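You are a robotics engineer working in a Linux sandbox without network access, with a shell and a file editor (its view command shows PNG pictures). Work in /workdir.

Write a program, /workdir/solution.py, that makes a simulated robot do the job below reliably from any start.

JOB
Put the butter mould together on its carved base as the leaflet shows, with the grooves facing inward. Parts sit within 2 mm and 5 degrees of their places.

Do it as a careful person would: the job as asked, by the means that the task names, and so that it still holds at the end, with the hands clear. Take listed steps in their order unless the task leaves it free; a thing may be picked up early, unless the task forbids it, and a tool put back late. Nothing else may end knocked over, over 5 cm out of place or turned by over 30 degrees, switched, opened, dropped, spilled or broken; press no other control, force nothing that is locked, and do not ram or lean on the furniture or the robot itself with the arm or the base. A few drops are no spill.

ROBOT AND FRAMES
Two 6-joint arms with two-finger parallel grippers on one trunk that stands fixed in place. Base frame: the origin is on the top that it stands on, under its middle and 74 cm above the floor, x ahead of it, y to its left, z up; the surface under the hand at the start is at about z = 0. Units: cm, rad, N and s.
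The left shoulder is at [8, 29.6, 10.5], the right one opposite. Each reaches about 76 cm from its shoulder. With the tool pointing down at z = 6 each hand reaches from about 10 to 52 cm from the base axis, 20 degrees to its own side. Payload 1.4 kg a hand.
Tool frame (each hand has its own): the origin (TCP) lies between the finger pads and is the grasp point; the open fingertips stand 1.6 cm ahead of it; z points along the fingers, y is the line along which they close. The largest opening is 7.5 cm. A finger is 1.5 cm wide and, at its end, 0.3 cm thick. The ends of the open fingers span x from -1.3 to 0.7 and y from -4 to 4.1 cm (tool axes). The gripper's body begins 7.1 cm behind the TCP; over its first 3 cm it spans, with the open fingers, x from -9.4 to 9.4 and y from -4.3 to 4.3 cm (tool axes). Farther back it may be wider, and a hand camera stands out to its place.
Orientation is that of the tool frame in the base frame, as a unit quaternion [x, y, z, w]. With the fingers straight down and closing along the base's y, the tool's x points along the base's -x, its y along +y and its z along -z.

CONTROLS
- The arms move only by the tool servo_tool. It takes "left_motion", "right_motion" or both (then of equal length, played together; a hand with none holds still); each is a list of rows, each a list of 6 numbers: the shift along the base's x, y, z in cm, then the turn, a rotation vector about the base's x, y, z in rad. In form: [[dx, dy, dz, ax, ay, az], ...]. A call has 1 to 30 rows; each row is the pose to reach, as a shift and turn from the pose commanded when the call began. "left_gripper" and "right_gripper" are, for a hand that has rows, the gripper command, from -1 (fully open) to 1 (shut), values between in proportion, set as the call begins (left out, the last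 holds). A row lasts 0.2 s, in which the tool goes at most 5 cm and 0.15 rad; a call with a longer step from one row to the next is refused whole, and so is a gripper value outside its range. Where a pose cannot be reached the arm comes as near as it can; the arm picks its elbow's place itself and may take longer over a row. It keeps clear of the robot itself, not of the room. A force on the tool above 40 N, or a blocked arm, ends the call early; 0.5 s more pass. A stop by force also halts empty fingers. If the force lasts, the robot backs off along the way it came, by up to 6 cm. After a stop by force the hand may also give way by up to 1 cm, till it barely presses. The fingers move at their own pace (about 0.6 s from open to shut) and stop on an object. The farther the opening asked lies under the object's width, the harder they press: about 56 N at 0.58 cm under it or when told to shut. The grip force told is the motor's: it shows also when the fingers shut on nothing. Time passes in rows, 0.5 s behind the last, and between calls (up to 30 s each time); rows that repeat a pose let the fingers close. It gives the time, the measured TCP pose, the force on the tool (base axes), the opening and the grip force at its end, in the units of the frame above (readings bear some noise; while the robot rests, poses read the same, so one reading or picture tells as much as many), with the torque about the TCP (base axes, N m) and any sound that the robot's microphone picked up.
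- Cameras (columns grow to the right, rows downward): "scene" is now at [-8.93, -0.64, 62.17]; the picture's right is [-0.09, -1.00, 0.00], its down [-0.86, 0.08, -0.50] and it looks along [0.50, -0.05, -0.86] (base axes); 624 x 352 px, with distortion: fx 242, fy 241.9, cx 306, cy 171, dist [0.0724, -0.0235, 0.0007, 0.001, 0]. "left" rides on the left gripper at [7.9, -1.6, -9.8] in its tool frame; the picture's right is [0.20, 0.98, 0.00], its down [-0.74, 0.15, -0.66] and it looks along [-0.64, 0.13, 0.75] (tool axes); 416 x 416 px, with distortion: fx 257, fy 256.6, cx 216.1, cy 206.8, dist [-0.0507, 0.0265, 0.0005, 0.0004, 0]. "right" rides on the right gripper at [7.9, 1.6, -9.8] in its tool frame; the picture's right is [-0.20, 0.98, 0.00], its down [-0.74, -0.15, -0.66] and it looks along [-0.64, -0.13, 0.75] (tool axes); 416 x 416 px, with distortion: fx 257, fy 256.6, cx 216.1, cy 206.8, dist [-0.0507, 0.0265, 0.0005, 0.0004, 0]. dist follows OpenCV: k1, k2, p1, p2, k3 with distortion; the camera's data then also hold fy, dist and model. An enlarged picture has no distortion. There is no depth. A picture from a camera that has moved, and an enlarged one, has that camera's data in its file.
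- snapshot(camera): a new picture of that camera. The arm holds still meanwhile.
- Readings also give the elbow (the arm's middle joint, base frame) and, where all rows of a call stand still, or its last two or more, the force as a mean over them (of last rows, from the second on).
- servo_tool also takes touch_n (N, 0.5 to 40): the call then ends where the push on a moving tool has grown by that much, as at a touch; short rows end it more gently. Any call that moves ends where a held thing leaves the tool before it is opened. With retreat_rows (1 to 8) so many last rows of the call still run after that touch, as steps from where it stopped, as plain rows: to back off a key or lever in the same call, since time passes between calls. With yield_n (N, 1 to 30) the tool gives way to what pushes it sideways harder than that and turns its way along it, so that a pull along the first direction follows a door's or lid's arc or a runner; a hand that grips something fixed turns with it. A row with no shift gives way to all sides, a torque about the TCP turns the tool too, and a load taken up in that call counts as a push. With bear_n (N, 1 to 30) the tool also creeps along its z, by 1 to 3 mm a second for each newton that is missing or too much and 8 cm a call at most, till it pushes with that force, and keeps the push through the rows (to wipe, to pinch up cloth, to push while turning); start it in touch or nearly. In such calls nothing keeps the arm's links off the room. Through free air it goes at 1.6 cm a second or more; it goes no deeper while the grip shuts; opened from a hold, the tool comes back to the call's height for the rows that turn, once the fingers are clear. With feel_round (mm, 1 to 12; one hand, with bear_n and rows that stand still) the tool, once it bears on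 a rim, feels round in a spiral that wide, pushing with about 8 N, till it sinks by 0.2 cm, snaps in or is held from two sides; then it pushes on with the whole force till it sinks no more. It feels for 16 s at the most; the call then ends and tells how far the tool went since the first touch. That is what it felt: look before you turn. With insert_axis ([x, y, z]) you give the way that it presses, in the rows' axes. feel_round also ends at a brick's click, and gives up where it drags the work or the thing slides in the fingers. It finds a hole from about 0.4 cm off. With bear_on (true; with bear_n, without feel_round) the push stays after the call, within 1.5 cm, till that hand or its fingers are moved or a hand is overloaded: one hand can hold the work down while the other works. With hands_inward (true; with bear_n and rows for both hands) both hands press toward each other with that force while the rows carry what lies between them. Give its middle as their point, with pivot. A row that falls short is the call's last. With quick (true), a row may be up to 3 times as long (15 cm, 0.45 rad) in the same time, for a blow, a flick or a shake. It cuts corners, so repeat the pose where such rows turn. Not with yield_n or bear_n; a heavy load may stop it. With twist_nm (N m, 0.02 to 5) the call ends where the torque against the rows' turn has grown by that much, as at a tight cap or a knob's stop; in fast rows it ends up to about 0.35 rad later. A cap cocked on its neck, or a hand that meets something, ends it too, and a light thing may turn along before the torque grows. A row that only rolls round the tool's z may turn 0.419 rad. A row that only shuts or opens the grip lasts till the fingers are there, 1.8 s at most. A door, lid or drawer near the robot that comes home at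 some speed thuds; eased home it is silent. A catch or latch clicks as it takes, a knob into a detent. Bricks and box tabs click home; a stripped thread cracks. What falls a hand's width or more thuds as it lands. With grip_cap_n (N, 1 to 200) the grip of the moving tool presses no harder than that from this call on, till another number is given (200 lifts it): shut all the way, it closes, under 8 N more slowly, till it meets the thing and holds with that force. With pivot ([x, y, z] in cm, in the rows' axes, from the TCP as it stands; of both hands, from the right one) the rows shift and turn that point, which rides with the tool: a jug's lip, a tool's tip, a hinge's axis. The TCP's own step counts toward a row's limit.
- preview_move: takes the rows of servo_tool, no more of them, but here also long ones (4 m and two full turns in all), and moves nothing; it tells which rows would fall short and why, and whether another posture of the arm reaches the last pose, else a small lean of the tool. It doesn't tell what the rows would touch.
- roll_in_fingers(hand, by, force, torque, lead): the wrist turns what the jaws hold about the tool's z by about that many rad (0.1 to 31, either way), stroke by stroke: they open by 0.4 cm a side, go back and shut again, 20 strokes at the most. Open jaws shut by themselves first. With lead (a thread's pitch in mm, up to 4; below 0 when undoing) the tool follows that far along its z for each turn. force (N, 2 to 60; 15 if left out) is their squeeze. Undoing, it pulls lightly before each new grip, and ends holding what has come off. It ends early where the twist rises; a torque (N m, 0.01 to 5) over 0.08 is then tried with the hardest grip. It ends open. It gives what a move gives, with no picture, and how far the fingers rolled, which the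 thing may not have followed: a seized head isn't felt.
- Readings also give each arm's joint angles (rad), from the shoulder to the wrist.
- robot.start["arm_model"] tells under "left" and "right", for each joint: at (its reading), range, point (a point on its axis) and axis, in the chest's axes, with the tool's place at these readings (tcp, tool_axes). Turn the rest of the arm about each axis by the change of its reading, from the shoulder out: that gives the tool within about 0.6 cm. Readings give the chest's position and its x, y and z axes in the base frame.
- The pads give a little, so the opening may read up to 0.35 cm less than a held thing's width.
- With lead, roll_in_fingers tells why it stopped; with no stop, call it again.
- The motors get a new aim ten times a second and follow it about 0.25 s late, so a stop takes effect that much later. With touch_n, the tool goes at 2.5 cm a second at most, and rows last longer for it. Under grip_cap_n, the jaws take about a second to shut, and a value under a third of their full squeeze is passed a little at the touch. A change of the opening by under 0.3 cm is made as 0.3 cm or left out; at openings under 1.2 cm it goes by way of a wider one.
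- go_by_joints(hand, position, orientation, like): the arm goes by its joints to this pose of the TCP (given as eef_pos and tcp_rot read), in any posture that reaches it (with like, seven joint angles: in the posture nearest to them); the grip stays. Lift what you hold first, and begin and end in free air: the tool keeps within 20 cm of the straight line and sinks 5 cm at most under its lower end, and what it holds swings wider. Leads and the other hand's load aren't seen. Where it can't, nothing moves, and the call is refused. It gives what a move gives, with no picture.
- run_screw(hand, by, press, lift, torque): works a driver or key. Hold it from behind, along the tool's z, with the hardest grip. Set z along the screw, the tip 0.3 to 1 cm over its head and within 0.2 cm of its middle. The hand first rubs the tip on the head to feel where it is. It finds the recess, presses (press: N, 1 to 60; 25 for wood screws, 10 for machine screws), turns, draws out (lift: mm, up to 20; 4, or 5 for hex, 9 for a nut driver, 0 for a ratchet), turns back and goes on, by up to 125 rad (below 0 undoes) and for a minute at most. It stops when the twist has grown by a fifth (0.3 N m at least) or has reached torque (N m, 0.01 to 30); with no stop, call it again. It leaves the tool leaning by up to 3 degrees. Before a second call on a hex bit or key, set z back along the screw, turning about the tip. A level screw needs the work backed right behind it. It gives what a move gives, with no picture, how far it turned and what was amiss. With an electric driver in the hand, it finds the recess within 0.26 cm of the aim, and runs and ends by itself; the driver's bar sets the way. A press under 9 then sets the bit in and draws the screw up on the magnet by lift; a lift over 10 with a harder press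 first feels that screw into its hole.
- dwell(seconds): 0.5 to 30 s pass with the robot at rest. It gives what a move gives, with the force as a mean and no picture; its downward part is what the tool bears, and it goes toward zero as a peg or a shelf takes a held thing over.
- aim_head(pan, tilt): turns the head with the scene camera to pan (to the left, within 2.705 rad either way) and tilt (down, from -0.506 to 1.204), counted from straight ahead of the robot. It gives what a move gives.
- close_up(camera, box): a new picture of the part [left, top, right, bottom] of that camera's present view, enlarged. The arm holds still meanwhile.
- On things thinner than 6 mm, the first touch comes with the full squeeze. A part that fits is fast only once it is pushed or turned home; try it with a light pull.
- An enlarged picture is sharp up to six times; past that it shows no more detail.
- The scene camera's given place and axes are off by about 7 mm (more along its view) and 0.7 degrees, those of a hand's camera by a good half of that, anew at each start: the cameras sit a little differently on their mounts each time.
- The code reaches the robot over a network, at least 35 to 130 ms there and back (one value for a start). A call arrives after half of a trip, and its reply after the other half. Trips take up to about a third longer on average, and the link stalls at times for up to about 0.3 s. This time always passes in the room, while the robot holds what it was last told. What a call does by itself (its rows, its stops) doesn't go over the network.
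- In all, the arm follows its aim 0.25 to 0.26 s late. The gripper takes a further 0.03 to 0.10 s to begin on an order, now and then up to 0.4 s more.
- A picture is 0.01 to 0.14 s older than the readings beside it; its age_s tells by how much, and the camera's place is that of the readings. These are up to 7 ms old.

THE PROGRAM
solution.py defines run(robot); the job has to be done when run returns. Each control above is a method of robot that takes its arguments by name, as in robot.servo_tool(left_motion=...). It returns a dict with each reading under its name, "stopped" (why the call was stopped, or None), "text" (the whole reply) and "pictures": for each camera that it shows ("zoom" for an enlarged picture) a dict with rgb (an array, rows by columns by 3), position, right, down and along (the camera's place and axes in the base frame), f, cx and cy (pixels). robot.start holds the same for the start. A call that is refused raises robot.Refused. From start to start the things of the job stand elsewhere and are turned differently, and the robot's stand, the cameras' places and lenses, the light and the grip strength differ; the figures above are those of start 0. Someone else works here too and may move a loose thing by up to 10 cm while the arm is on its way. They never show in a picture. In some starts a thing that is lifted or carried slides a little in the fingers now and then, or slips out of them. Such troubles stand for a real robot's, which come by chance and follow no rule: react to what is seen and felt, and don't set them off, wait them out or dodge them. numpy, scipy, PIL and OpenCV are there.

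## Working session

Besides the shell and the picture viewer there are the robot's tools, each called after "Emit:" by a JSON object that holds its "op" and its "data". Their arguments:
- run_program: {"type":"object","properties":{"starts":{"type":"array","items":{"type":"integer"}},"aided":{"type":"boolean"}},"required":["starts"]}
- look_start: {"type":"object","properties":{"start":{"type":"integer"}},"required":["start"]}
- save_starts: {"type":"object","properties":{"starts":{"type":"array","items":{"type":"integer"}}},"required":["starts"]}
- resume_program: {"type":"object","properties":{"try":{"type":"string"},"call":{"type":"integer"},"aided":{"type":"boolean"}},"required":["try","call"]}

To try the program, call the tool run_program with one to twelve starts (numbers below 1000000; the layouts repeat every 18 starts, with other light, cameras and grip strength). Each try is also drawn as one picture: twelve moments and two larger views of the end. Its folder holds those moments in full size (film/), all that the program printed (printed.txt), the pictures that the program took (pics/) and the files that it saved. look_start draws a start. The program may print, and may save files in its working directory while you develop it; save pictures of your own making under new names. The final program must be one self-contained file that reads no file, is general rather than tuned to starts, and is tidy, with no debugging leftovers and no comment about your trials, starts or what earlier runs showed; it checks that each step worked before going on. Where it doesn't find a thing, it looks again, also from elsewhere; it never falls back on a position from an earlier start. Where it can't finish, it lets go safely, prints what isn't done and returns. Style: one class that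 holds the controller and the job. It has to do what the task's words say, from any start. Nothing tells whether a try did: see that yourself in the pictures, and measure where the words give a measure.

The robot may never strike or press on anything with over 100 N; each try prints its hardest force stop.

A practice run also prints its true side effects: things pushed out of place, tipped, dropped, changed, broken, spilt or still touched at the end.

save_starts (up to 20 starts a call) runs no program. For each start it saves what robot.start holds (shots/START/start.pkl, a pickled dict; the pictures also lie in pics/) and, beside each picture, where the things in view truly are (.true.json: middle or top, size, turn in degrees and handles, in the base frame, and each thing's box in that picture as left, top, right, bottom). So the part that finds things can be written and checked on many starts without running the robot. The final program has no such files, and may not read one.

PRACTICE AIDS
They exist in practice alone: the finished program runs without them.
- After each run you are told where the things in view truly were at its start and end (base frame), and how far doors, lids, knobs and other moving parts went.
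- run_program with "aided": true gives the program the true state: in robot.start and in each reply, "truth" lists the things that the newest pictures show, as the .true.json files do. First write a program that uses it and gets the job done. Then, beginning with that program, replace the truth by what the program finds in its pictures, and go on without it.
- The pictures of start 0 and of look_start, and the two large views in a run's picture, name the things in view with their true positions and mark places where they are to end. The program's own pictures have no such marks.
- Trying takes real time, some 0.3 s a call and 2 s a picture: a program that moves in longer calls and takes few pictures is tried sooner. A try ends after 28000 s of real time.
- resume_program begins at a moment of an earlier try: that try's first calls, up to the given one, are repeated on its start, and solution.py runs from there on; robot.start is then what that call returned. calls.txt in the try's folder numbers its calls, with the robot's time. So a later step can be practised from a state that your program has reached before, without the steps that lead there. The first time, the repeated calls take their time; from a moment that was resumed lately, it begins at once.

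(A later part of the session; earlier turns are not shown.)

```bash
cd /workdir && cat src/m_core.py src/p_look.py src/f_parts.py
```

```text
# ---------------------------------------------------------------- the controller and the job

COUNTS = {"base": 1, "plunger": 1, "side": 2, "board": 2, "tie": 2}
FOLDED = np.array([0, -0.5, 0, 1.45, 0, 0])
HEADROOM = 8.5
REGRIP = 7.0
ROUNDS = 24
FIRST_DOUBT = np.diag(np.repeat([1.2, 0.02, 0.03], [3, 3, 6]) ** 2)
SHAKE = np.array([0.012, 0.012, -0.012, 0.02, -0.02, 0.02])


class MouldBuilder:
    """Drives both arms and the cameras, and does the job. A step that fails raises RuntimeError."""

    def __init__(self, robot):
        self.robot, self.readings = robot, robot.start
        self.troubles = (RuntimeError, ValueError, IndexError, robot.Refused)
        self.chance = np.random.default_rng(1)
        self.arms = [self.new_arm(name) for name in SHOULDERS]
        self.head = Record(pose=np.eye(4), tint=TABLE_TINT, aim=robot.start["head pan, tilt"], wide=None)
        self.parts, self.riders, self.room, self.failed_grips = [], [], [], []
        self.table = self.bare = self.first_place = self.last_grip = None

    # ------------------------------------------------------------ arms

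    def new_arm(self, name):
        """root and bias correct the readings to where the arm truly is; doubt is their covariance."""
        home, aim, picture = pose(SHOULDERS[name]), self.read_pose(name), self.readings["pictures"][name]
        arm = Record(name=name, home=home, aim=aim, root=home, bias=np.zeros(6), load=None, opening=FULL_OPENING,
                     doubt=FIRST_DOUBT, sag=np.zeros(6), lost=False, tint=TABLE_TINT,
                     looked_from=posture(home, aim), mount=inverse(aim) @ camera_pose(picture), mount_fit=0)
        self.calibrate(arm, picture)
        return arm

    def calibrate(self, arm, picture):
        mount, share = true_mount(picture, arm.mount, self.width(arm))
        if share > max(arm.mount_fit, 0.4):
            arm.mount, arm.mount_fit = mount, share

    def read_pose(self, name):
        return pose(self.readings[f"{name}_eef_pos"], Rotation.from_quat(self.readings[f"{name}_tcp_rot"]).as_matrix())

    def width(self, arm):
        return self.readings[f"{arm.name}_gripper_width"]

    def angles(self, arm):
        return posture(arm.home, self.read_pose(arm.name))

    def frames(self, arm, angles=None):
        return chain(arm.root, (self.angles(arm) if angles is None else angles) + arm.bias)

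    def tool(self, arm):
        return self.frames(arm)[6]

    def angles_for(self, arm, tools):
        return posture(arm.root, tools) - arm.bias

    def body(self, arm):
        frames = self.frames(arm)
        return [Record(pose=frames[6], shape=PAWS)] + [Record(pose=frames[k], shape=s) for k, s in LIMBS.items()]

    def fixtures(self):
        return POLE + [Record(pose=arm.home, shape=FOOT) for arm in self.arms]

    def room_for(self, arm, angles, opening, grip=None, without=None, floor=0.0, others=True):
        """The free distance round the arm in each posture. grip is a load's shape and pose in the hand."""
        frames = self.frames(arm, angles)
        other = next(other for other in self.arms if other is not arm)
        parts = [part for part in self.parts if part is not without and part is not arm.load]
        things = self.room + POLE + parts + (self.body(other) if others else [])
        spheres = np.r_[LIMB_BALLS[6], finger_balls(opening)]
        if grip is not None:
            load = balls(grip.shape, 0.1)
            spheres = np.r_[spheres, np.c_[carry(grip.pose, load[:, :3]), load[:, 3]]]
        free = [clearance(frames[:, 6], spheres, things + self.fixtures()[len(POLE):], floor),
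                clearance(inverse(frames[:, 1]) @ frames[:, 6], spheres, [Record(pose=np.eye(4), shape=LIMBS[1])]) + 1]
        free += [clearance(frames[:, k], LIMB_BALLS[k], things) for k in (1, 2, 3)]
        return np.min(free, 0)

    def room_now(self, arm, angles, floor=0.0):
        if arm.load is None:
            return self.room_for(arm, angles, arm.opening, floor=floor)
        return self.room_for(arm, angles, self.width(arm), Record(shape=arm.load.shape, pose=arm.load.in_hand), floor=floor)

    # ------------------------------------------------------------ moving

    def command(self, arm, tools, **options):
        """Plays the read-frame poses as rows. Tells whether they all ran."""
        rows = [gap(tool, arm.aim).round(5).tolist() for tool in tools]
        reply = self.readings = self.robot.servo_tool(**{f"{arm.name}_motion": rows}, **options)
        complete = not reply["stopped"] and not any("out of reach" in key for key in reply)
        arm.aim = tools[-1] if complete else self.read_pose(arm.name)
        if arm.load is not None:
            arm.load.pose = self.tool(arm) @ arm.load.in_hand
            if self.width(arm) < arm.load.width - 0.55:
                self.forget(arm.load)
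                kind, arm.load = arm.load.kind, None
                raise RuntimeError(f"the {kind} slipped out of the fingers")
        return complete

    def drive(self, arm, goal, pace=3.5):
        """Moves the joints straight to the posture, by at most pace cm a row, easing in and out."""
        arm.sag = np.zeros(6)
        path = np.linspace(posture(arm.home, arm.aim), goal, 30)
        tools = chain(arm.home, path)[:, 6]
        steps = np.array([gap(b, a) for a, b in zip(tools, tools[1:])])
        effort = np.maximum(np.linalg.norm(steps[:, :3], axis=1), np.linalg.norm(steps[:, 3:], axis=1) * 26)
        done = np.r_[0, np.cumsum(effort + 1e-9)] / pace
        count = int(done[-1]) + 1
        marks = np.r_[0.4, np.arange(count) + 1.2, count + 0.6] / (count + 0.6) * done[-1]
        rows = np.stack([np.interp(marks, done, column) for column in path.T], -1)
        for part in np.array_split(chain(arm.home, rows)[:, 6], -(-len(rows) // 20)):
            if not self.command(arm, part):
                raise RuntimeError(f"the {arm.name} arm was stopped: {self.readings['stopped'] or 'out of reach'}")

    def route(self, arm, goal, margin, floor):
        """Postures that lead to the goal in straight joint moves that keep the margin, where the ends allow it."""
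        ends = np.array([self.angles(arm), goal])
        allowed = self.room_now(arm, ends, floor) - 0.15

        def passable(first, second):
            line = np.linspace(first, second, int(norm((second - first) * SWEEP) / 1.5) + 2)
            away = np.linalg.norm((line[:, None] - ends) * SWEEP, axis=2)
            needed = np.minimum((allowed + 0.15 * np.maximum(away - 12, 0)).min(1), margin)
            return (self.room_now(arm, line, floor) >= needed).all()

        if passable(*ends):
            return [goal]
        shares = self.chance.uniform(-0.3, 1.3, (400, 1)).clip(0, 1)
        scatter = self.chance.normal((0, -0.5, 0.1, 0, 0, 0), (0.4, 0.6, 0.6, 0.4, 0.3, 0.4), (400, 6))
        nodes = ends[0] + (ends[1] - ends[0]) * shares + scatter * self.chance.uniform(0.05, 1, (400, 1))
        nodes = nodes[leeway(nodes) > 0.04]
        nodes = np.r_[ends, nodes[self.room_now(arm, nodes, floor) > min(allowed.min() + 1, margin)][:150]]
        lengths = np.linalg.norm((nodes[:, None] - nodes) * SWEEP, axis=2) + 3
        lengths[0, 1] = lengths[1, 0] = 0
        checked = set()
        for _ in range(600):
            onward = dijkstra(lengths, indices=1, return_predecessors=True)[1]
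            if onward[0] < 0:
                break
            path = [0]
            while path[-1] != 1:
                path.append(onward[path[-1]])
            for a, b in zip(path, path[1:]):
                if (a, b) not in checked and not passable(nodes[a], nodes[b]):
                    lengths[a, b] = lengths[b, a] = 0
                    break
                checked.add((a, b))
            else:
                return nodes[path[1:]]
        raise RuntimeError(f"no free way for the {arm.name} arm")

    def travel(self, arm, goal, margin=2.0, floor=HEADROOM, pace=3.5):
        if not leeway(goal) >= 0:
            raise RuntimeError(f"out of the {arm.name} arm's reach")
        for stop in self.route(arm, goal, margin, floor):
            self.drive(arm, stop, pace)

    def raised(self, arm, tool, subject=None):
        """A posture close above the tool pose, over everything on the table and with the subject in view."""
        outward = unit((tool[:3, 3] - arm.root[:3, 3]) * (1, 1, 0))
        moves = np.array(list(itertools.product(np.arange(0, 19, 1.5), (0, 3, 7, 12), np.arange(-0.27, 0.9, 0.09))))
        tools = np.array([nudge(tool, np.r_[Z * up - outward * back, np.cross(outward, Z) * tilt])
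                          for up, back, tilt in moves])
        angles = self.angles_for(arm, tools)
        usable = leeway(angles) > 0.005
        if not usable.any():
            raise RuntimeError(f"the {arm.name} arm cannot rise")
        angles = angles[usable]
        costs = np.abs(moves[usable]) @ (0.3, 0.7, 10) + 100 * np.maximum(0.05 - leeway(angles), 0)
        if subject is not None:
            points = (inverse(tools[usable] @ arm.mount) @ subject.pose)[:, :3] @ np.c_[corners(subject.shape.bounds), [1] * 8].T
            costs += 30 * ramp(np.abs(points[:, :2]).max(1) / np.maximum(points[:, 2], 1), 0.6, 0.9).mean(1)
        return angles[np.argmin(costs - 10 * np.minimum(self.room_now(arm, angles, HEADROOM), 2.2))]

    def rise(self, arm):
        if self.room_now(arm, self.angles(arm)[None], HEADROOM)[0] < 1.5:
            self.travel(arm, self.raised(arm, self.tool(arm)), 1.0, 0.0, 2.0)

    def park(self, arm, azimuth=0.6):
        goal = FOLDED + np.eye(6)[0] * azimuth * np.sign(arm.home[1, 3])
        if norm(self.angles(arm) - goal) > 0.1:
            self.rise(arm)
            self.travel(arm, goal)

    def set_opening(self, arm, opening):
        self.command(arm, [arm.aim], **{f"{arm.name}_gripper": float(np.clip(1 - 2 * opening / FULL_OPENING, -1, 1))})
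        arm.opening = opening

    # ------------------------------------------------------------ the hand cameras

    def hand_view(self, arm):
        picture = self.robot.snapshot(camera=arm.name)["pictures"][arm.name]
        if arm.mount_fit < 0.7 and arm.load is None:
            self.calibrate(arm, picture)
        arm.tint = table_tint(picture["rgb"], arm.tint)
        hand = Record(pose=self.tool(arm))
        fingers = Record(pose=hand.pose, shape=hand_shape(self.width(arm)))
        return veil(make_view(picture, hand, arm.mount, arm.tint), [fingers], only=True)

    def scene_close(self, things):
        points = np.concatenate([carry(thing.pose, corners(thing.shape.bounds + [-Z, 3 * Z])) for thing in things])
        spots = project(self.head.wide, points)[0]
        return self.zoom(self.zoom_box(np.r_[spots.min(0), spots.max(0)], 5))

    def sensitivity(self, arm):
        """How the tool moves with the arm's root and with each joint's bias."""
        frames = self.frames(arm)
        place = frames[6, :3, 3]
        joints = [np.r_[np.cross(frame[:3, axis], place - frame[:3, 3]), frame[:3, axis]] for frame, axis in zip(frames, AXES)]
        return np.c_[lever(place - arm.root[:3, 3]), np.transpose(joints)]

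    def correct(self, arm, tool, covariance):
        """Shares the gap between the arm's model and the tool as seen among the root and the joints."""
        slope = self.sensitivity(arm)
        expected = slope @ arm.doubt @ slope.T
        gain = arm.doubt @ slope.T @ np.linalg.inv(expected)
        for _ in range(3):
            step = gain @ gap(tool, self.tool(arm))
            arm.root, arm.bias = nudge(arm.root, step[:6]), arm.bias + step[6:]
        arm.doubt = arm.doubt - gain @ (expected - covariance) @ gain.T

    def part_link(self, part, hand=None):
        if part.in_hand is not None:
            spin = 0.05 if part.kind == "plunger" else 0.008
            return link(part, hand, part.in_hand, (0.25, 0.05, 0.25, 0.008, 0.04, spin), carry(inverse(part.in_hand), PAD))
        if part.on_base:
            return link(part, self.base(), part.rest, (0.08, 0.08, 0.05, 0.015, 0.015, 0.015))
        return table_link(part, 0.15 if part.kind == "base" else 0.3, 0.01 if part.kind == "base" else 0.03)

    def accept(self, hand=None):
        """Takes the fitted poses as what is expected from now on."""
        for part in self.parts:
            if part.in_hand is not None:
                part.in_hand = part.in_hand if hand is None else inverse(hand.pose) @ part.pose
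            elif part.on_base:
                part.rest = inverse(self.base().pose) @ part.pose
            else:
                part.rest = on_table(part.kind, levelled(part.pose, part.rest), middle_of(part))

    def fit_hand(self, views, bond, reaches):
        links = [bond] + [self.part_link(part, bond.child) for part in self.parts] + [self.head_link()] * (len(views) - 1)
        return fit(views, self.parts, links, reaches)

    def lock_on(self, arm, views):
        """Fits the hand to the parts that stand in its view; first from where it should be, then from farther off."""
        hand, slope = views[0].carrier, self.sensitivity(arm)
        spread = slope @ arm.doubt @ slope.T
        blur = np.sqrt(np.trace(spread[:3, :3]) / 15 ** 2 + np.trace(spread[3:, 3:]))
        bodies, held = self.parts + [hand, self.head], [arm.load] * (arm.load is not None)
        before, bond, outcomes = [body.pose for body in bodies], link(hand, None, hand.pose, spread), []
        for sweep in (0, 2 * blur + 0.05, 2 * blur + 0.15)[int(blur > 0.035):]:
            for body, frame in zip(bodies, before):
                body.pose = frame
            if sweep:
                turn_to_match(views[0], self.standing(), held, sweep)
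                for part in held:
                    part.pose = hand.pose @ part.in_hand
            result = self.fit_hand(views, bond, (14, 9, 5, 3, 2) if sweep else (7, 4, 2.5, 2))
            seen, share = support(result, self.standing(), views[:1])
            self.note(arm, result, sweep)
            if bond.strain < 5 and (share > 0.5 or seen < 30):
                outcomes.append((seen * (share - 0.4), result, [body.pose for body in bodies]))
                if share > 0.72 or seen < 15:
                    break
        _, result, poses = max(outcomes, key=lambda outcome: outcome[0], default=(0, None, before))
        for body, frame in zip(bodies, poses):
            body.pose = frame
        return result

    def refind_load(self, arm, views, result):
        """Seeks a load that has slid or swung in the fingers."""
        part, hand = arm.load, views[0].carrier
        trials = [hand.pose @ pose((x, 0, z)) @ swing(PAD, Y * angle) @ part.in_hand
                  for x, z in ((0, 0), (0, 0.8), (0.8, 0.3), (-0.8, 0.3)) for angle in (0, 0.25, -0.25, 0.5, -0.5)]
        refind(views, self.parts, part, trials, (0.4, 0.4, 0.4, 0.1, 0.1, 0.1), carry(inverse(part.in_hand), PAD))
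        part.in_hand = inverse(hand.pose) @ part.pose
        return self.fit_hand(views, result.links[0], (4, 2.5, 2))

    def look(self, arm, subject, least_share=0.45):
        """Measures the hand and its load against the parts. The subject must be seen where it is expected."""
        moved = min(norm(self.angles(arm) - arm.looked_from), 1.0)
        arm.doubt = arm.doubt + np.diag(np.repeat([0.03 + 0.1 * moved, 0.0005, 0.002 + 0.005 * moved], [3, 3, 6]) ** 2)
        arm.looked_from = self.angles(arm)
        views = [self.hand_view(arm)]
        if subject.on_base or arm.load and subject is self.base():
            views.append(self.scene_close([self.base(), arm.load or subject]))
        result = self.lock_on(arm, views)
        if result and arm.load and (doubted(result, arm.load, 0.4) or doubted(result, arm.load, 0.6, views[1:])):
            result = self.refind_load(arm, views, result)
            self.note(arm, result, -1)
        if result is None or doubted(result, subject, least_share):
            arm.lost = True
            raise RuntimeError(f"the {arm.name} hand does not see the parts where they were")
        self.correct(arm, views[0].carrier.pose, result.covariance[:6, :6])
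        self.accept(views[0].carrier)
        if arm.load is not None and doubted(result, arm.load, 0.4):
            raise RuntimeError(f"cannot tell how the {arm.load.kind} sits in the fingers")
        return views

    def note(self, *_):
        pass

    def measure_seat(self, part, views):
        """Fits a part that stands on the base, beginning at its seat. Gives its support."""
        middle = part.shape.bounds.mean(0)
        place = self.base().pose @ nearest(part.kind, part.seat, part.rest)
        axis = X if part.kind == "side" else Y
        trials = [lifted(place @ swing(middle, axis * angle), rise) for rise in (0, 0.4) for angle in (0, 0.35, -0.35)]
        for tried in (trials[:1], trials):
            seen, share = refind(views, self.parts, part, tried, (0.2, 0.2, 0.2, 0.025, 0.025, 0.08), middle, (5, 3, 2, 2))
            part.rest = inverse(self.base().pose) @ part.pose
            self.trace_seat(part, seen, share)
            if share > CLEAN_FIT[part.kind] and misfit(part.kind, part.rest, part.seat) < 1:
                break
        return seen, share

    def check_seat(self, part, views):
        """A part keeps its seat only if the pictures show it there. Tells whether they show that clearly."""
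        seen, share = self.measure_seat(part, views)
        if seen > 15 and share < 0.55:
            self.forget(part)
            raise RuntimeError(f"the {part.kind} is not in its place")
        if seen > 15 and misfit(part.kind, part.rest, part.seat) > 1:
            part.seat = None
        return part.seat is not None and share > CLEAN_FIT[part.kind]

    def trace_seat(self, *_):
        pass


# ---------------------------------------------------------------- finding parts

RESTS = {"base": [(0, 0, 0)],
         "side": [(0, 0, 0), (90, 0, 0), (-90, 0, 0)],
         "board": [(0, 0, 0), (0, 90, 0), (90, 0, 0)],
         "tie": [(0, 0, 0), (0, 90, 0), (0, 180, 0)],
         "plunger": [(0, 0, 0), (101, 0, 0), (0, 118, 0)]}


def vertices(kind):
    return np.concatenate(SHAPES[kind].hulls)


def middle_of(part):
    return carry(part.pose, part.shape.bounds.mean(0))


def on_table(kind, rotation, place):
    """The pose in which the part stands on the table, so turned, with its middle over the place."""
    middle = rotation @ SHAPES[kind].bounds.mean(0)
    return pose((place[0] - middle[0], place[1] - middle[1], -(vertices(kind) @ rotation[2]).min()), rotation)


def new_part(kind, frame):
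    """rest is the pose expected on the table, or on the base if the part stands there; in_hand is that in the tool."""
    return Record(kind=kind, shape=SHAPES[kind], pose=frame, rest=frame, on_base=False, seat=None, in_hand=None,
                  tries=0, proofs=0)


def loaded_base(riders):
    """The shape of the base with these parts in their seats."""
    boxes = [np.sort(carry(part.seat, box), 0) for part in riders for box in part.shape.boxes[:part.shape.sharp]]
    return shape(np.array(list(SHAPES["base"].boxes) + boxes).transpose(0, 2, 1)) if riders else SHAPES["base"]


def levelled(frame, rest):
    """The rotation of the rest pose, turned about the vertical to match the frame."""
    return turn(Z * gap(frame, rest)[5]) @ rest[:3, :3]


def table_link(part, shift, angle, rise=0.02):
    return link(part, None, part.rest, (shift, shift, rise, 0.004, 0.004, angle), part.shape.bounds.mean(0))


def wood_left(view, known):
    """Where the picture shows wood or brass that the known things don't account for."""
    covered = cv2.dilate(silhouette(view, known), np.ones((5, 5))) > 0
    return cv2.morphologyEx(((view.wood > 0.5) & ~covered).astype(np.uint8), cv2.MORPH_OPEN, np.ones((2, 2)))


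def patches(view, mask, least_area):
    """The patches of the mask that cover at least that many square cm; scale is in pixels per cm."""
    joined = cv2.morphologyEx(mask.astype(np.uint8), cv2.MORPH_CLOSE, np.ones((5, 5)))
    count, labels, stats, middles = cv2.connectedComponentsWithStats(joined)
    out = []
    for label in range(1, count):
        left, top, width, height, area = stats[label]
        place = ground_point(view, middles[label], 2)
        scale = view.focal[0] / max(project(view, place)[1], 1)
        if area > least_area * scale ** 2:
            out.append(Record(place=place, box=np.array([left, top, left + width, top + height]), scale=scale,
                              mask=labels == label, area=area / scale ** 2))
    return out


def guesses(view, patch, kind, solid, rest, known):
    """The two poses in which a part of this kind, resting that way, covers the patch best."""
    scale = min(1.0, 5 / patch.scale)
    size = tuple(np.round(view.size * scale).astype(int))
    bare = np.where((silhouette(view, known) > 0) | view.grey, 0, 1 - view.wood)
    layers = cv2.resize(np.dstack([patch.mask, bare]).astype(np.float32), size, interpolation=cv2.INTER_AREA)
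    left, top, right, bottom = (patch.box * scale).astype(int) + (0, 0, 80, 80)
    layers = np.pad(layers, ((40, 40), (40, 40), (0, 0)))[top:bottom, left:right]
    found = []
    for yaw in np.arange(0, 180 if solid is SHAPES[kind] and rest == (0, 0, 0) else 360, 7.5):
        part = Record(shape=solid, pose=on_table(kind, turn(Z * yaw * DEG) @ turn(np.array(rest) * DEG), patch.place))
        mask = silhouette(view, [part], scale)
        x, y, width, height = cv2.boundingRect(mask)
        if not width or width + 4 > layers.shape[1] or height + 4 > layers.shape[0]:
            continue
        mask = np.pad(mask[y:y + height, x:x + width], 2)
        ring = cv2.dilate(mask, np.ones((5, 5))) - mask
        pattern = np.dstack([mask / mask.sum(), 0.5 * ring / ring.sum() - mask / mask.sum()]).astype(np.float32)
        _, score, _, corner = cv2.minMaxLoc(cv2.matchTemplate(layers, pattern, cv2.TM_CCORR))
        shift = (np.add(corner, (left - 38, top - 38)) - (x, y)) / scale
        middle = middle_of(part)
        place = ground_point(view, project(view, middle)[0] + shift, middle[2])
        found.append((score, yaw, on_table(kind, part.pose[:3, :3], place)))
    found = sorted((entry for entry in found if entry[0] > 0.5), key=lambda entry: -entry[0])
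    others = [entry for entry in found if 20 < (entry[1] - found[0][1]) % 180 < 160 and entry[0] > 0.85 * found[0][0]]
    return [entry[2] for entry in found[:1] + others[:1]]


def spot(view, patch, sought, known):
    """The part whose edges and outline match the patch best, or None. sought gives the shape of each kind."""
    best, most = None, 3.0
    unexplained = ~view.grey & (silhouette(view, known) == 0)
    for kind, rest in [(kind, rest) for kind in sought for rest in RESTS[kind]]:
        flips = (0, np.pi) if kind == "side" or sought[kind] is not SHAPES[kind] else (0,)
        for frame, angle in itertools.product(guesses(view, patch, kind, sought[kind], rest, known), flips):
            middle = carry(frame, sought[kind].bounds.mean(0))
            part = new_part(kind, swing(middle, Z * angle) @ frame)
            part.shape = sought[kind]
            result = fit([view], known + [part], [table_link(part, 1, 0.2, 0.6)], (8, 5, 3, 2), 4)
            seen, part.share = support(result, [part])
            inside = (cv2.erode(silhouette(view, [part]), np.ones((3, 3))) > 0) & unexplained
            if not inside.any() or part.share < 0.5:
                continue
            brass = np.median((view.yellow - view.red)[inside]) > 0
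            merit = seen * (part.share - 0.5) * 4 / patch.scale + (5 * view.wood[inside] - 4).sum() / patch.scale ** 2 / 2
            merit *= (1.0 if rest == (0, 0, 0) else 0.85) * (1.0 if brass == (kind == "tie") else 0.5)
            if merit > most:
                place = ground_point(view, project(view, middle_of(part))[0], middle[2])
                part.pose = part.rest = on_table(kind, levelled(part.pose, part.rest), place)
                best, most = part, merit
    return best
```

```bash
cd /workdir && cat src/o_plan.py src/h_grips.py src/b_shapes.py src/a_math.py
```

```text
    # ------------------------------------------------------------ planning

    def named(self, kind):
        return [part for part in self.parts if part.kind == kind]

    def base(self):
        return self.named("base")[0]

    def effort(self, arm, stations, margin):
        """What it costs to pass through these sets of tool poses.

        It is more near the joints' limits, when slanted, and where the hand's camera looks past the table.
        """
        free = leeway(self.angles_for(arm, np.array(stations))).min(0)
        height, camera_height = stations[0][..., 2, 3], (stations[0] @ arm.mount)[..., 2, 3]
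        costs = 60 * np.maximum(0.25 - free, 0) ** 2 + 200 * np.maximum(margin - free, 0) + 2 * (1 + stations[0][..., 2, 2])
        return np.where(free > 0.005, costs + np.maximum(1.5 * height - camera_height - 1.5, 0), np.inf)

    def access(self, arm, tools, openings, lift, without, margin):
        """What it costs to stand in each tool pose, to back off from it and to rise from it by lift."""
        stations = [tools, backed_off(tools, HOVER), lifted(tools, lift)]
        costs = self.effort(arm, stations, margin)
        for opening, station in itertools.product(np.unique(openings), stations):
            chosen = np.flatnonzero(np.isfinite(costs) & (openings == opening))
            if len(chosen):
                free = self.room_for(arm, self.angles_for(arm, station[chosen]), opening, without=without, others=False)
                costs[chosen] += np.where(free > (-0.2 if arm.load else 0), 0.5 * np.maximum(1 - free, 0), np.inf)
        return costs

    def ways_to_take(self, arm, part, margin):
        """For each grip, the best tool pose and opening. Closing askew on a thin part turns it into line.

        Grips like those that have led to trouble cost more.
        """
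        grips = GRIPS[part.kind]
        ways = Record(grips=grips, costs=np.full(len(grips.costs), np.inf), tools=grips.tools.copy(), openings=grips.widths + 0)
        others = [other for other in self.parts if other is not part] + self.room + self.fixtures()
        for twist in TWISTS:
            frames = np.array([swing(place, Z * twist * DEG) for place in carry(part.pose, grips.pads)]) @ part.pose
            tools = frames @ grips.tools
            openings = np.minimum(opening_for(grips.widths) + abs(twist) / 12, FULL_OPENING)
            costs = self.access(arm, tools, openings, 2.0, None if twist else part, margin) + grips.costs
            if twist:
                free = (grips.widths < 2) & (clearance(frames, balls(part.shape, 0), others) > 0.5)
                costs += np.where(free, 3 + abs(twist) / 15, np.inf)
            for failed in self.failed_grips:
                steps = np.abs(tools - failed.tool)[:, :3]
                costs += 3 * (failed.arm is arm) * (steps[..., :3].max((1, 2)) < 0.3) * (steps[..., 3].max(1) < 2)
            better = costs < ways.costs
            ways.costs[better], ways.tools[better], ways.openings[better] = costs[better], tools[better], openings[better]
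        return ways

    def seat_costs(self, arm, part, seats, grips, margin):
        """The cost of setting the part into each of the seats with each of the grips."""
        slant = 1 + grips.tools[:, 2, 2]
        over_side = (part.kind == "tie") & (np.abs(grips.tools[:, 1, 3]) > 2.2)
        own = np.where((slant < 0.55) & ~over_side, 8 * slant + 100 * np.maximum(slant - 0.22, 0) + 2 * grips.costs, np.inf)
        return np.array([own + self.access(arm, lifted(self.base().pose @ seat, 0.1) @ grips.tools,
                                           grips.widths + 0.6, DEPTHS[part.kind] + 0.5, part, margin) for seat in seats])

    def resting_places(self, part):
        """Poses on bare table, where the part can be put down to be taken in another way."""
        cells = np.argwhere(cv2.erode(self.bare, disc(norm(part.shape.bounds[1, :2]) + 1)))[:, ::-1]
        places = cell_place(self.chance.permutation(cells))
        reach = np.min([np.linalg.norm(places - arm.root[:2, 3], axis=1) for arm in self.arms], 0)
        rests = [np.eye(3)]
        if part.rest[2, 2] < 0.9:
            rests += [part.rest[:3, :3], turn(TIPPED[part.kind]), turn(-TIPPED[part.kind])]
        frames = np.array([on_table(part.kind, turn(Z * self.chance.uniform(0, 7)) @ rests[k % len(rests)], place)
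                           for k, place in enumerate(places[(reach > 16) & (reach < 55) & (places[:, 0] > 8)][:600])])
        frames = frames.reshape(-1, 4, 4)
        others = self.room + self.fixtures() + [other for other in self.parts if other is not part]
        return frames[clearance(frames, balls(part.shape, 0), others) > 4]

    def rest_costs(self, arm, places, grips, margin):
        """The cost of each grip at each resting place, with only the table in the way.

        Places that are crowded, or close to the robot's body, cost more.
        """
        costs = np.full((len(places), len(grips.tools)), np.inf)
        spheres = np.r_[LIMB_BALLS[6], finger_balls(4)]
        stances = np.unique(places[:, 2].round(2), axis=0, return_inverse=True)[1].ravel()
        for stance in set(stances):
            rows = np.flatnonzero(stances == stance)
            free = np.flatnonzero(clearance(places[rows[0]] @ grips.tools, spheres, [], 0) > 0.02)
            tools = places[rows, None] @ grips.tools[free]
            costs[np.ix_(rows, free)] = self.effort(arm, [tools, lifted(tools, 4)], margin) + grips.costs[free]
        apart = np.min([np.linalg.norm(places[:, :2, 3] - part.pose[:2, 3], axis=1) for part in self.parts], 0)
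        crowding = np.interp(apart, (8, 20, 60), (1.2, 0, 0.6)) + np.interp(places[:, 0, 3], (16, 24), (2, 0))
        return costs + crowding[:, None]

    def onward_costs(self, part, seats, places):
        """For each resting place, the cost of bringing the part on to a seat, by way of more such places if need be."""
        grips = GRIPS[part.kind]
        resting = np.hstack([self.rest_costs(arm, places, grips, 0.12) for arm in self.arms])
        holding = np.hstack([self.seat_costs(arm, part, seats, grips, 0.08).min(0) for arm in self.arms])
        for _ in range(3):
            onward = (resting + holding).min(1)
            holding = np.minimum(holding, (resting + onward[:, None]).min(0, initial=np.inf) + REGRIP)
        return onward

    def plan(self, part, seats, arms, margin, direct=True):
        """The best way to bring the part to one of the seats or, failing that, to a resting place."""
        seats, turned = zip(*[(seat, same) for seat in seats for same in alike(part.kind, seat)])
        choices = []
        for arm in arms:
            if arm.load is part:
                choices.append((arm, Record(grips=present_grip(part), costs=[0], tools=[self.tool(arm)], openings=[0])))
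            else:
                choices.append((arm, self.ways_to_take(arm, part, margin)))

        def best(arm, ways, costs, goals, labels):
            row, grip = np.unravel_index((costs + ways.costs).argmin(), costs.shape)
            return Record(cost=costs[row, grip] + ways.costs[grip], arm=arm, tool=ways.tools[grip], row=row,
                          opening=ways.openings[grip], grip=ways.grips.tools[grip], width=ways.grips.widths[grip],
                          goal=goals[row], seat=labels[row])

        options = [best(arm, ways, self.seat_costs(arm, part, turned, ways.grips, margin), turned, seats)
                   for arm, ways in choices if direct]
        detour = part.kind != "base" and all(option.cost > REGRIP for option in options)
        places = self.resting_places(part) if detour else []
        if len(places):
            onward = self.onward_costs(part, turned, places)[:, None] + REGRIP
            for arm, ways in choices:
                costs = self.rest_costs(arm, places, ways.grips, margin) + onward
                for _ in range(30):
                    option = best(arm, ways, costs, places, [None] * len(places))
                    if self.access(arm, (option.goal @ option.grip)[None], np.array([option.width + 1]), 4, part, margin)[0] < np.inf:
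                        options.append(option)
                        break
                    costs[option.row] = np.inf
        return min(options, key=lambda option: option.cost, default=Record(cost=np.inf))

    def awkwardness(self, frame):
        """What the hardest seat costs, by reach alone, if the base stands in this pose."""
        arm, worst = min(self.arms, key=lambda arm: norm(arm.home[:3, 3] - frame[:3, 3])), 0
        for kind, seat in [(kind, seat) for kind in SEATS for seat in SEATS[kind]]:
            grips = GRIPS[kind].tools[(GRIPS[kind].tools[:, 2, 2] < -0.7) & (GRIPS[kind].costs < 0.9)]
            tools = np.array([frame @ same @ grips for same in alike(kind, seat)])
            costs = self.effort(arm, [tools, backed_off(tools, HOVER), lifted(tools, DEPTHS[kind] + 1)], 0.1)
            worst = max(worst, (costs + 8 * (1 + grips[:, 2, 2])).min())
        return min(worst, 20)

    def handier_place(self):
        """Where a seat is awkward to reach: a better pose for the empty base, close to where it first stood."""
        base = self.base()
        now = self.awkwardness(base.pose)
        if now < 2.5 or any(part.on_base for part in self.parts):
            return None
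        others = self.room + self.fixtures() + [part for part in self.parts if part is not base]
        options = [(now - 1, None)]
        for shift, way, yaw in itertools.product((2, 3.6), np.arange(12) * 30 * DEG, np.arange(-20, 21, 10) * DEG):
            place = nudge(self.first_place, np.r_[turn(Z * way) @ X * shift, Z * yaw])
            free = clearance(np.array([blend(base.pose, place, s) for s in (0.25, 0.5, 0.75, 1)]), balls(base.shape, 0), others)
            if free.min() > 1:
                options.append((self.awkwardness(place) + 0.05 * shift + 0.5 * abs(yaw) + 0.2 * (5 - free[-1]), place))
        return min(options, key=lambda option: option[0])[1]


# ---------------------------------------------------------------- grips and seats

PAD = TIP - Z * 0.5
SPARE = 2.0
HOVER = 3.5
RIM = 7.6
HOLDS = {"base": [(Y, 5.84, (0, 0, z), 0) for z in (2.1, 2.3)],
         "side": [(Y, 1.4, (x, 0, 5), abs(x) / 3.5) for x in (-3.5, 0, 3.5)]
         + [(Z, 6.2, (x, 0, 3.1), 2) for x in (-4, 4)],
         "board": [(X, 0.8, (0, y, 4.4), abs(y) / 1.5) for y in (-1.5, 0, 1.5)]
         + [(Z, 5.4, (0, y, 2.7), 2) for y in (-2.3, 2.3)] + [(Y, 6.9, (0, 0, 4.2), 4)],
         "tie": [(X, 1.1, (0, 0, z), 0) for z in (2.2, 2.4, 2.6)] + [(X, 1.1, (0, y, 1.9), 1) for y in (-3.8, 0, 3.8)]
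         + [(Z, 1.2, (0, y, 2), 2) for y in (-3, 0, 3)],
         "plunger": [(turn(Z * a * DEG) @ X, 3.0, (0, 0, 7.1), 0) for a in range(0, 180, 20)]
         + [(Z, 1.25, (x, y, 0.62), 3) for x in (-4.4, 4.4) for y in (-2, 2)]}
SEATS = {"side": [flat_pose(0, -3.7, 1.4, 0), flat_pose(0, 3.7, 1.4, np.pi)],
         "board": [pose((5.8, 0, 2.2)), pose((-5.8, 0, 2.2))],
         "tie": [pose((7.4, 0, 5.8)), pose((-7.4, 0, 5.8))],
         "plunger": [pose((0, 0, 2.2))]}
DEPTHS = {"base": 1.5, "side": 0.8, "board": 5.4, "tie": 1.4, "plunger": 5.4}
CLEAN_FIT = {"side": 0.72, "board": 0.72, "tie": 0.88, "plunger": 0.62}
TIPPED = {"side": Y * 90 * DEG, "board": X * 90 * DEG, "tie": X * 90 * DEG, "plunger": X * 101 * DEG}
TWISTS = (0, 20, -20, 40, -40, 55, -55)
HALF_TURN = flat_pose(0, 0, 0, np.pi)


def opening_for(width):
    return np.minimum(width + np.where(width < 5, SPARE, 1.15), FULL_OPENING)


def sunk(frames, thin, half):
    """The tool poses, shifted across a flat part till the fingertips are all but level with its far face."""
    tips = finger_balls(0)
    tips = tips[tips[:, 2] > 0]
    down = np.sign(frames[:, :3, 2] @ thin + 1e-6)[:, None] * thin
    return np.array([pose(way * (half - 0.05 - (carry(frame, tips[:, :3]) @ way + tips[:, 3]).max())) @ frame
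                     for frame, way in zip(frames, down)])


def grips_of(kind):
    """Tool poses in the part's frame, from all round each hold (closing axis, width, pads' place, cost)."""
    tools, widths, costs = [], [], []
    part = Record(pose=np.eye(4), shape=SHAPES[kind])
    pad = np.array([(x, 0, z, 1) for x in np.linspace(-0.55, 0.7, 6) for z in TIP[2] - np.arange(0.05, 1.2, 0.1)])
    size = part.shape.bounds[1] - part.shape.bounds[0]
    for closing, width, place, cost in HOLDS[kind]:
        ways = [turn(closing * a * DEG) @ (Y if closing[2] else Z) for a in np.arange(0, 360, 7.5)]
        frames = np.array([pose(place, np.c_[np.cross(y, z), y, z]) @ pose(-PAD)
                           for z in ways for y in (closing, -closing)])
        if size.min() < 2 and not closing[size.argmin()]:
            frames = sunk(frames, np.eye(3)[size.argmin()], size.min() / 2)
        spheres = np.r_[LIMB_BALLS[6], finger_balls(opening_for(width))]
        touching = (box_distance((pad @ frames.transpose(0, 2, 1))[..., None, :3], part.shape.boxes).min(2) < 0).mean(1)
        usable = (clearance(frames, spheres, [part]) > 0) & (touching > (0.27 if cost < 2 else 0.15))
        tools += list(frames[usable])
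        widths += [width] * usable.sum()
        costs += list(cost + 0.5 * (1 - touching[usable]))
    tools = np.array(tools)
    return Record(tools=tools, pads=(tools @ pose(PAD))[:, :3, 3], widths=np.array(widths), costs=np.array(costs))


GRIPS = {kind: grips_of(kind) for kind in HOLDS}


def present_grip(part):
    return Record(tools=inverse(part.in_hand)[None], widths=np.array([part.width]), costs=np.zeros(1))


def backed_off(tools, distance):
    """The tool poses, drawn back and up in the plane of the fingers."""
    closing = tools[..., :3, 1]
    out = tools.copy()
    out[..., :3, 3] += distance * unit(Z - tools[..., :3, 2] - closing[..., 2:] * closing)
    return out


def alike(kind, frame):
    """The poses in which a part looks the same."""
    return [frame] if kind in ("base", "side") else [frame, frame @ HALF_TURN]


def nearest(kind, seat, frame):
    return min(alike(kind, seat), key=lambda same: norm(gap(frame, same)[3:]))


def misfit(kind, frame, seat):
    """How far a part is seen from the seat, where 1 is the limit. Heights are seen less exactly than places."""
    middle = pose(SHAPES[kind].bounds.mean(0))
    error = gap(frame @ middle, nearest(kind, seat, frame) @ middle)
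    return max(abs(error[0]) / 0.2, abs(error[1]) / 0.3, abs(error[2]) / 0.5, norm(error[3:]) / (5 * DEG))


# ---------------------------------------------------------------- shapes

def mirrored(boxes, axis):
    """The boxes (x0, x1, y0, y1, z0, z1) together with their mirror images along the axis."""
    flipped = [list(box) for box in boxes]
    for box in flipped:
        box[2 * axis:2 * axis + 2] = -box[2 * axis + 1], -box[2 * axis]
    return boxes + flipped


def creases(boxes):
    """The straight edges of a union of boxes, as pairs of end points."""
    cuts = [np.unique(boxes[:, :, axis].round(4)) for axis in range(3)]
    middles = np.stack(np.meshgrid(*[(c[1:] + c[:-1]) / 2 for c in cuts], indexing="ij"), -1)[..., None, :]
    filled = np.pad(((middles > boxes[:, 0]) & (middles < boxes[:, 1])).all(-1).any(-1), 1)
    edges = []
    for a, b, c in ((0, 1, 2), (1, 2, 0), (2, 0, 1)):
        cells = filled.transpose(a, b, c).astype(int)
        code = cells[:, :-1, :-1] + 2 * cells[:, 1:, :-1] + 4 * cells[:, :-1, 1:] + 8 * cells[:, 1:, 1:]
        code[np.isin(code, (3, 5, 10, 12, 15))] = 0
        for j, k in zip(*np.nonzero(code.any(0))):
            ends = np.flatnonzero(np.diff(code[:, j, k]))
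            for i0, i1 in zip(ends, ends[1:]):
                if code[i0 + 1, j, k]:
                    edge = np.zeros((2, 3))
                    edge[:, a], edge[:, b], edge[:, c] = (cuts[a][i0], cuts[a][i1]), cuts[b][j], cuts[c][k]
                    edges.append(edge)
    return np.array(edges)


def corners(box):
    return np.array(list(itertools.product(*box.T)))


def shape(boxes, posts=()):
    """A solid of boxes and upright round posts (radius, z0, z1)."""
    sharp = np.array(boxes, float).reshape(-1, 3, 2).transpose(0, 2, 1)
    solid = np.array(list(sharp) + [[(-r, -r, z0), (r, r, z1)] for r, z0, z1 in posts])
    ring = np.array([turn(Z * a) @ X for a in np.arange(10) * np.pi / 5])
    hulls = [corners(box) for box in sharp]
    hulls += [np.r_[ring * r + Z * z0, ring * r + Z * z1] for r, z0, z1 in posts]
    bounds = np.array([solid[:, 0].min(0), solid[:, 1].max(0)])
    return Record(boxes=solid, sharp=len(sharp), edges=creases(sharp), hulls=hulls, bounds=bounds)


def block(frame, *boxes):
    return Record(pose=frame, shape=shape(boxes))


SHAPES = {
    "base": shape([(-9.8, 9.8, -6.4, 6.4, 0, 1.4), (-9.8, 9.8, -2.92, 2.92, 0, 2.2)]
                  + mirrored([(-9.8, 9.8, 4.48, 6.4, 0, 2.2)], 1) + mirrored([(8.08, 9.8, -6.4, 6.4, 0, 2.2)], 0)),
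    "side": shape([(-8, 8, -0.7, 0.18, 0, 5.8), (-6.8, 6.8, -0.7, 0.18, 0, 6.2), (-5.32, 5.32, -0.7, 0.7, 0, 6.2)]
                  + mirrored([(6.28, 6.8, -0.7, 0.7, 0, 6.2), (6.28, 8, -0.7, 0.7, 0, 5.8)], 0)),
    "board": shape([(-0.4, 0.4, -3.45, 3.45, 0, 5.4)]),
    "tie": shape([(-0.55, 0.55, -4.85, 4.85, 1.55, 2.6)] + mirrored([(-0.55, 0.55, 4.46, 4.85, 0, 2.6)], 1)),
    "plunger": shape([(-5.32, 5.32, -2.92, 2.92, 0, 1.25)], [(0.9, 1.25, 5.6), (1.5, 5.6, 8.4)]),
}
"""Assembles the butter mould in the leaflet's order: sides, end boards, ties, plunger.

Lengths are in cm, angles in rad, poses are 4 x 4 matrices. The parts are found by fitting
their known shapes to the pictures, and the same fit tells where each hand truly is.
"""
import itertools
from types import SimpleNamespace as Record

import cv2
import numpy as np
from scipy.optimize import least_squares
from scipy.sparse.csgraph import dijkstra
from scipy.spatial.transform import Rotation

DEG = np.pi / 180
X, Y, Z = np.eye(3)


# ---------------------------------------------------------------- poses

def turn(vector):
    return cv2.Rodrigues(np.asarray(vector, float))[0]


def turn_of(rotation):
    return Rotation.from_matrix(rotation).as_rotvec()


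def pose(place=(0, 0, 0), rotation=None):
    out = np.eye(4)
    out[:3, 3] = place
    if rotation is not None:
        out[:3, :3] = rotation
    return out


def flat_pose(x, y, z, yaw):
    return pose((x, y, z), turn(Z * yaw))


def swing(point, vector):
    """The motion that turns by the rotation vector about the point."""
    return pose(point, turn(vector)) @ pose(-np.asarray(point, float))


def inverse(frame):
    return np.linalg.inv(frame)


def carry(frame, points):
    return np.asarray(points, float) @ frame[:3, :3].T + frame[:3, 3]


def nudge(frame, step):
    """The frame, shifted by step[:3] and turned about its own origin by step[3:], in base axes."""
    return pose(frame[:3, 3] + step[:3], turn(step[3:]) @ frame[:3, :3])


def gap(goal, frame):
    """The step that nudges frame onto goal."""
    return np.r_[goal[:3, 3] - frame[:3, 3], turn_of(goal[:3, :3] @ frame[:3, :3].T)]


def blend(first, second, share):
    return nudge(first, gap(second, first) * share)


def lifted(frame, height):
    return pose(Z * height) @ frame


def lever(arm):
    """The matrix that turns a step of a body into the step of its point at that offset."""
    out = np.eye(6)
    out[:3, 3:] = np.cross(arm, np.eye(3))
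    return out


def norm(v):
    return float(np.linalg.norm(v))


def unit(v):
    return v / (np.linalg.norm(v, axis=-1, keepdims=True) + 1e-12)
```

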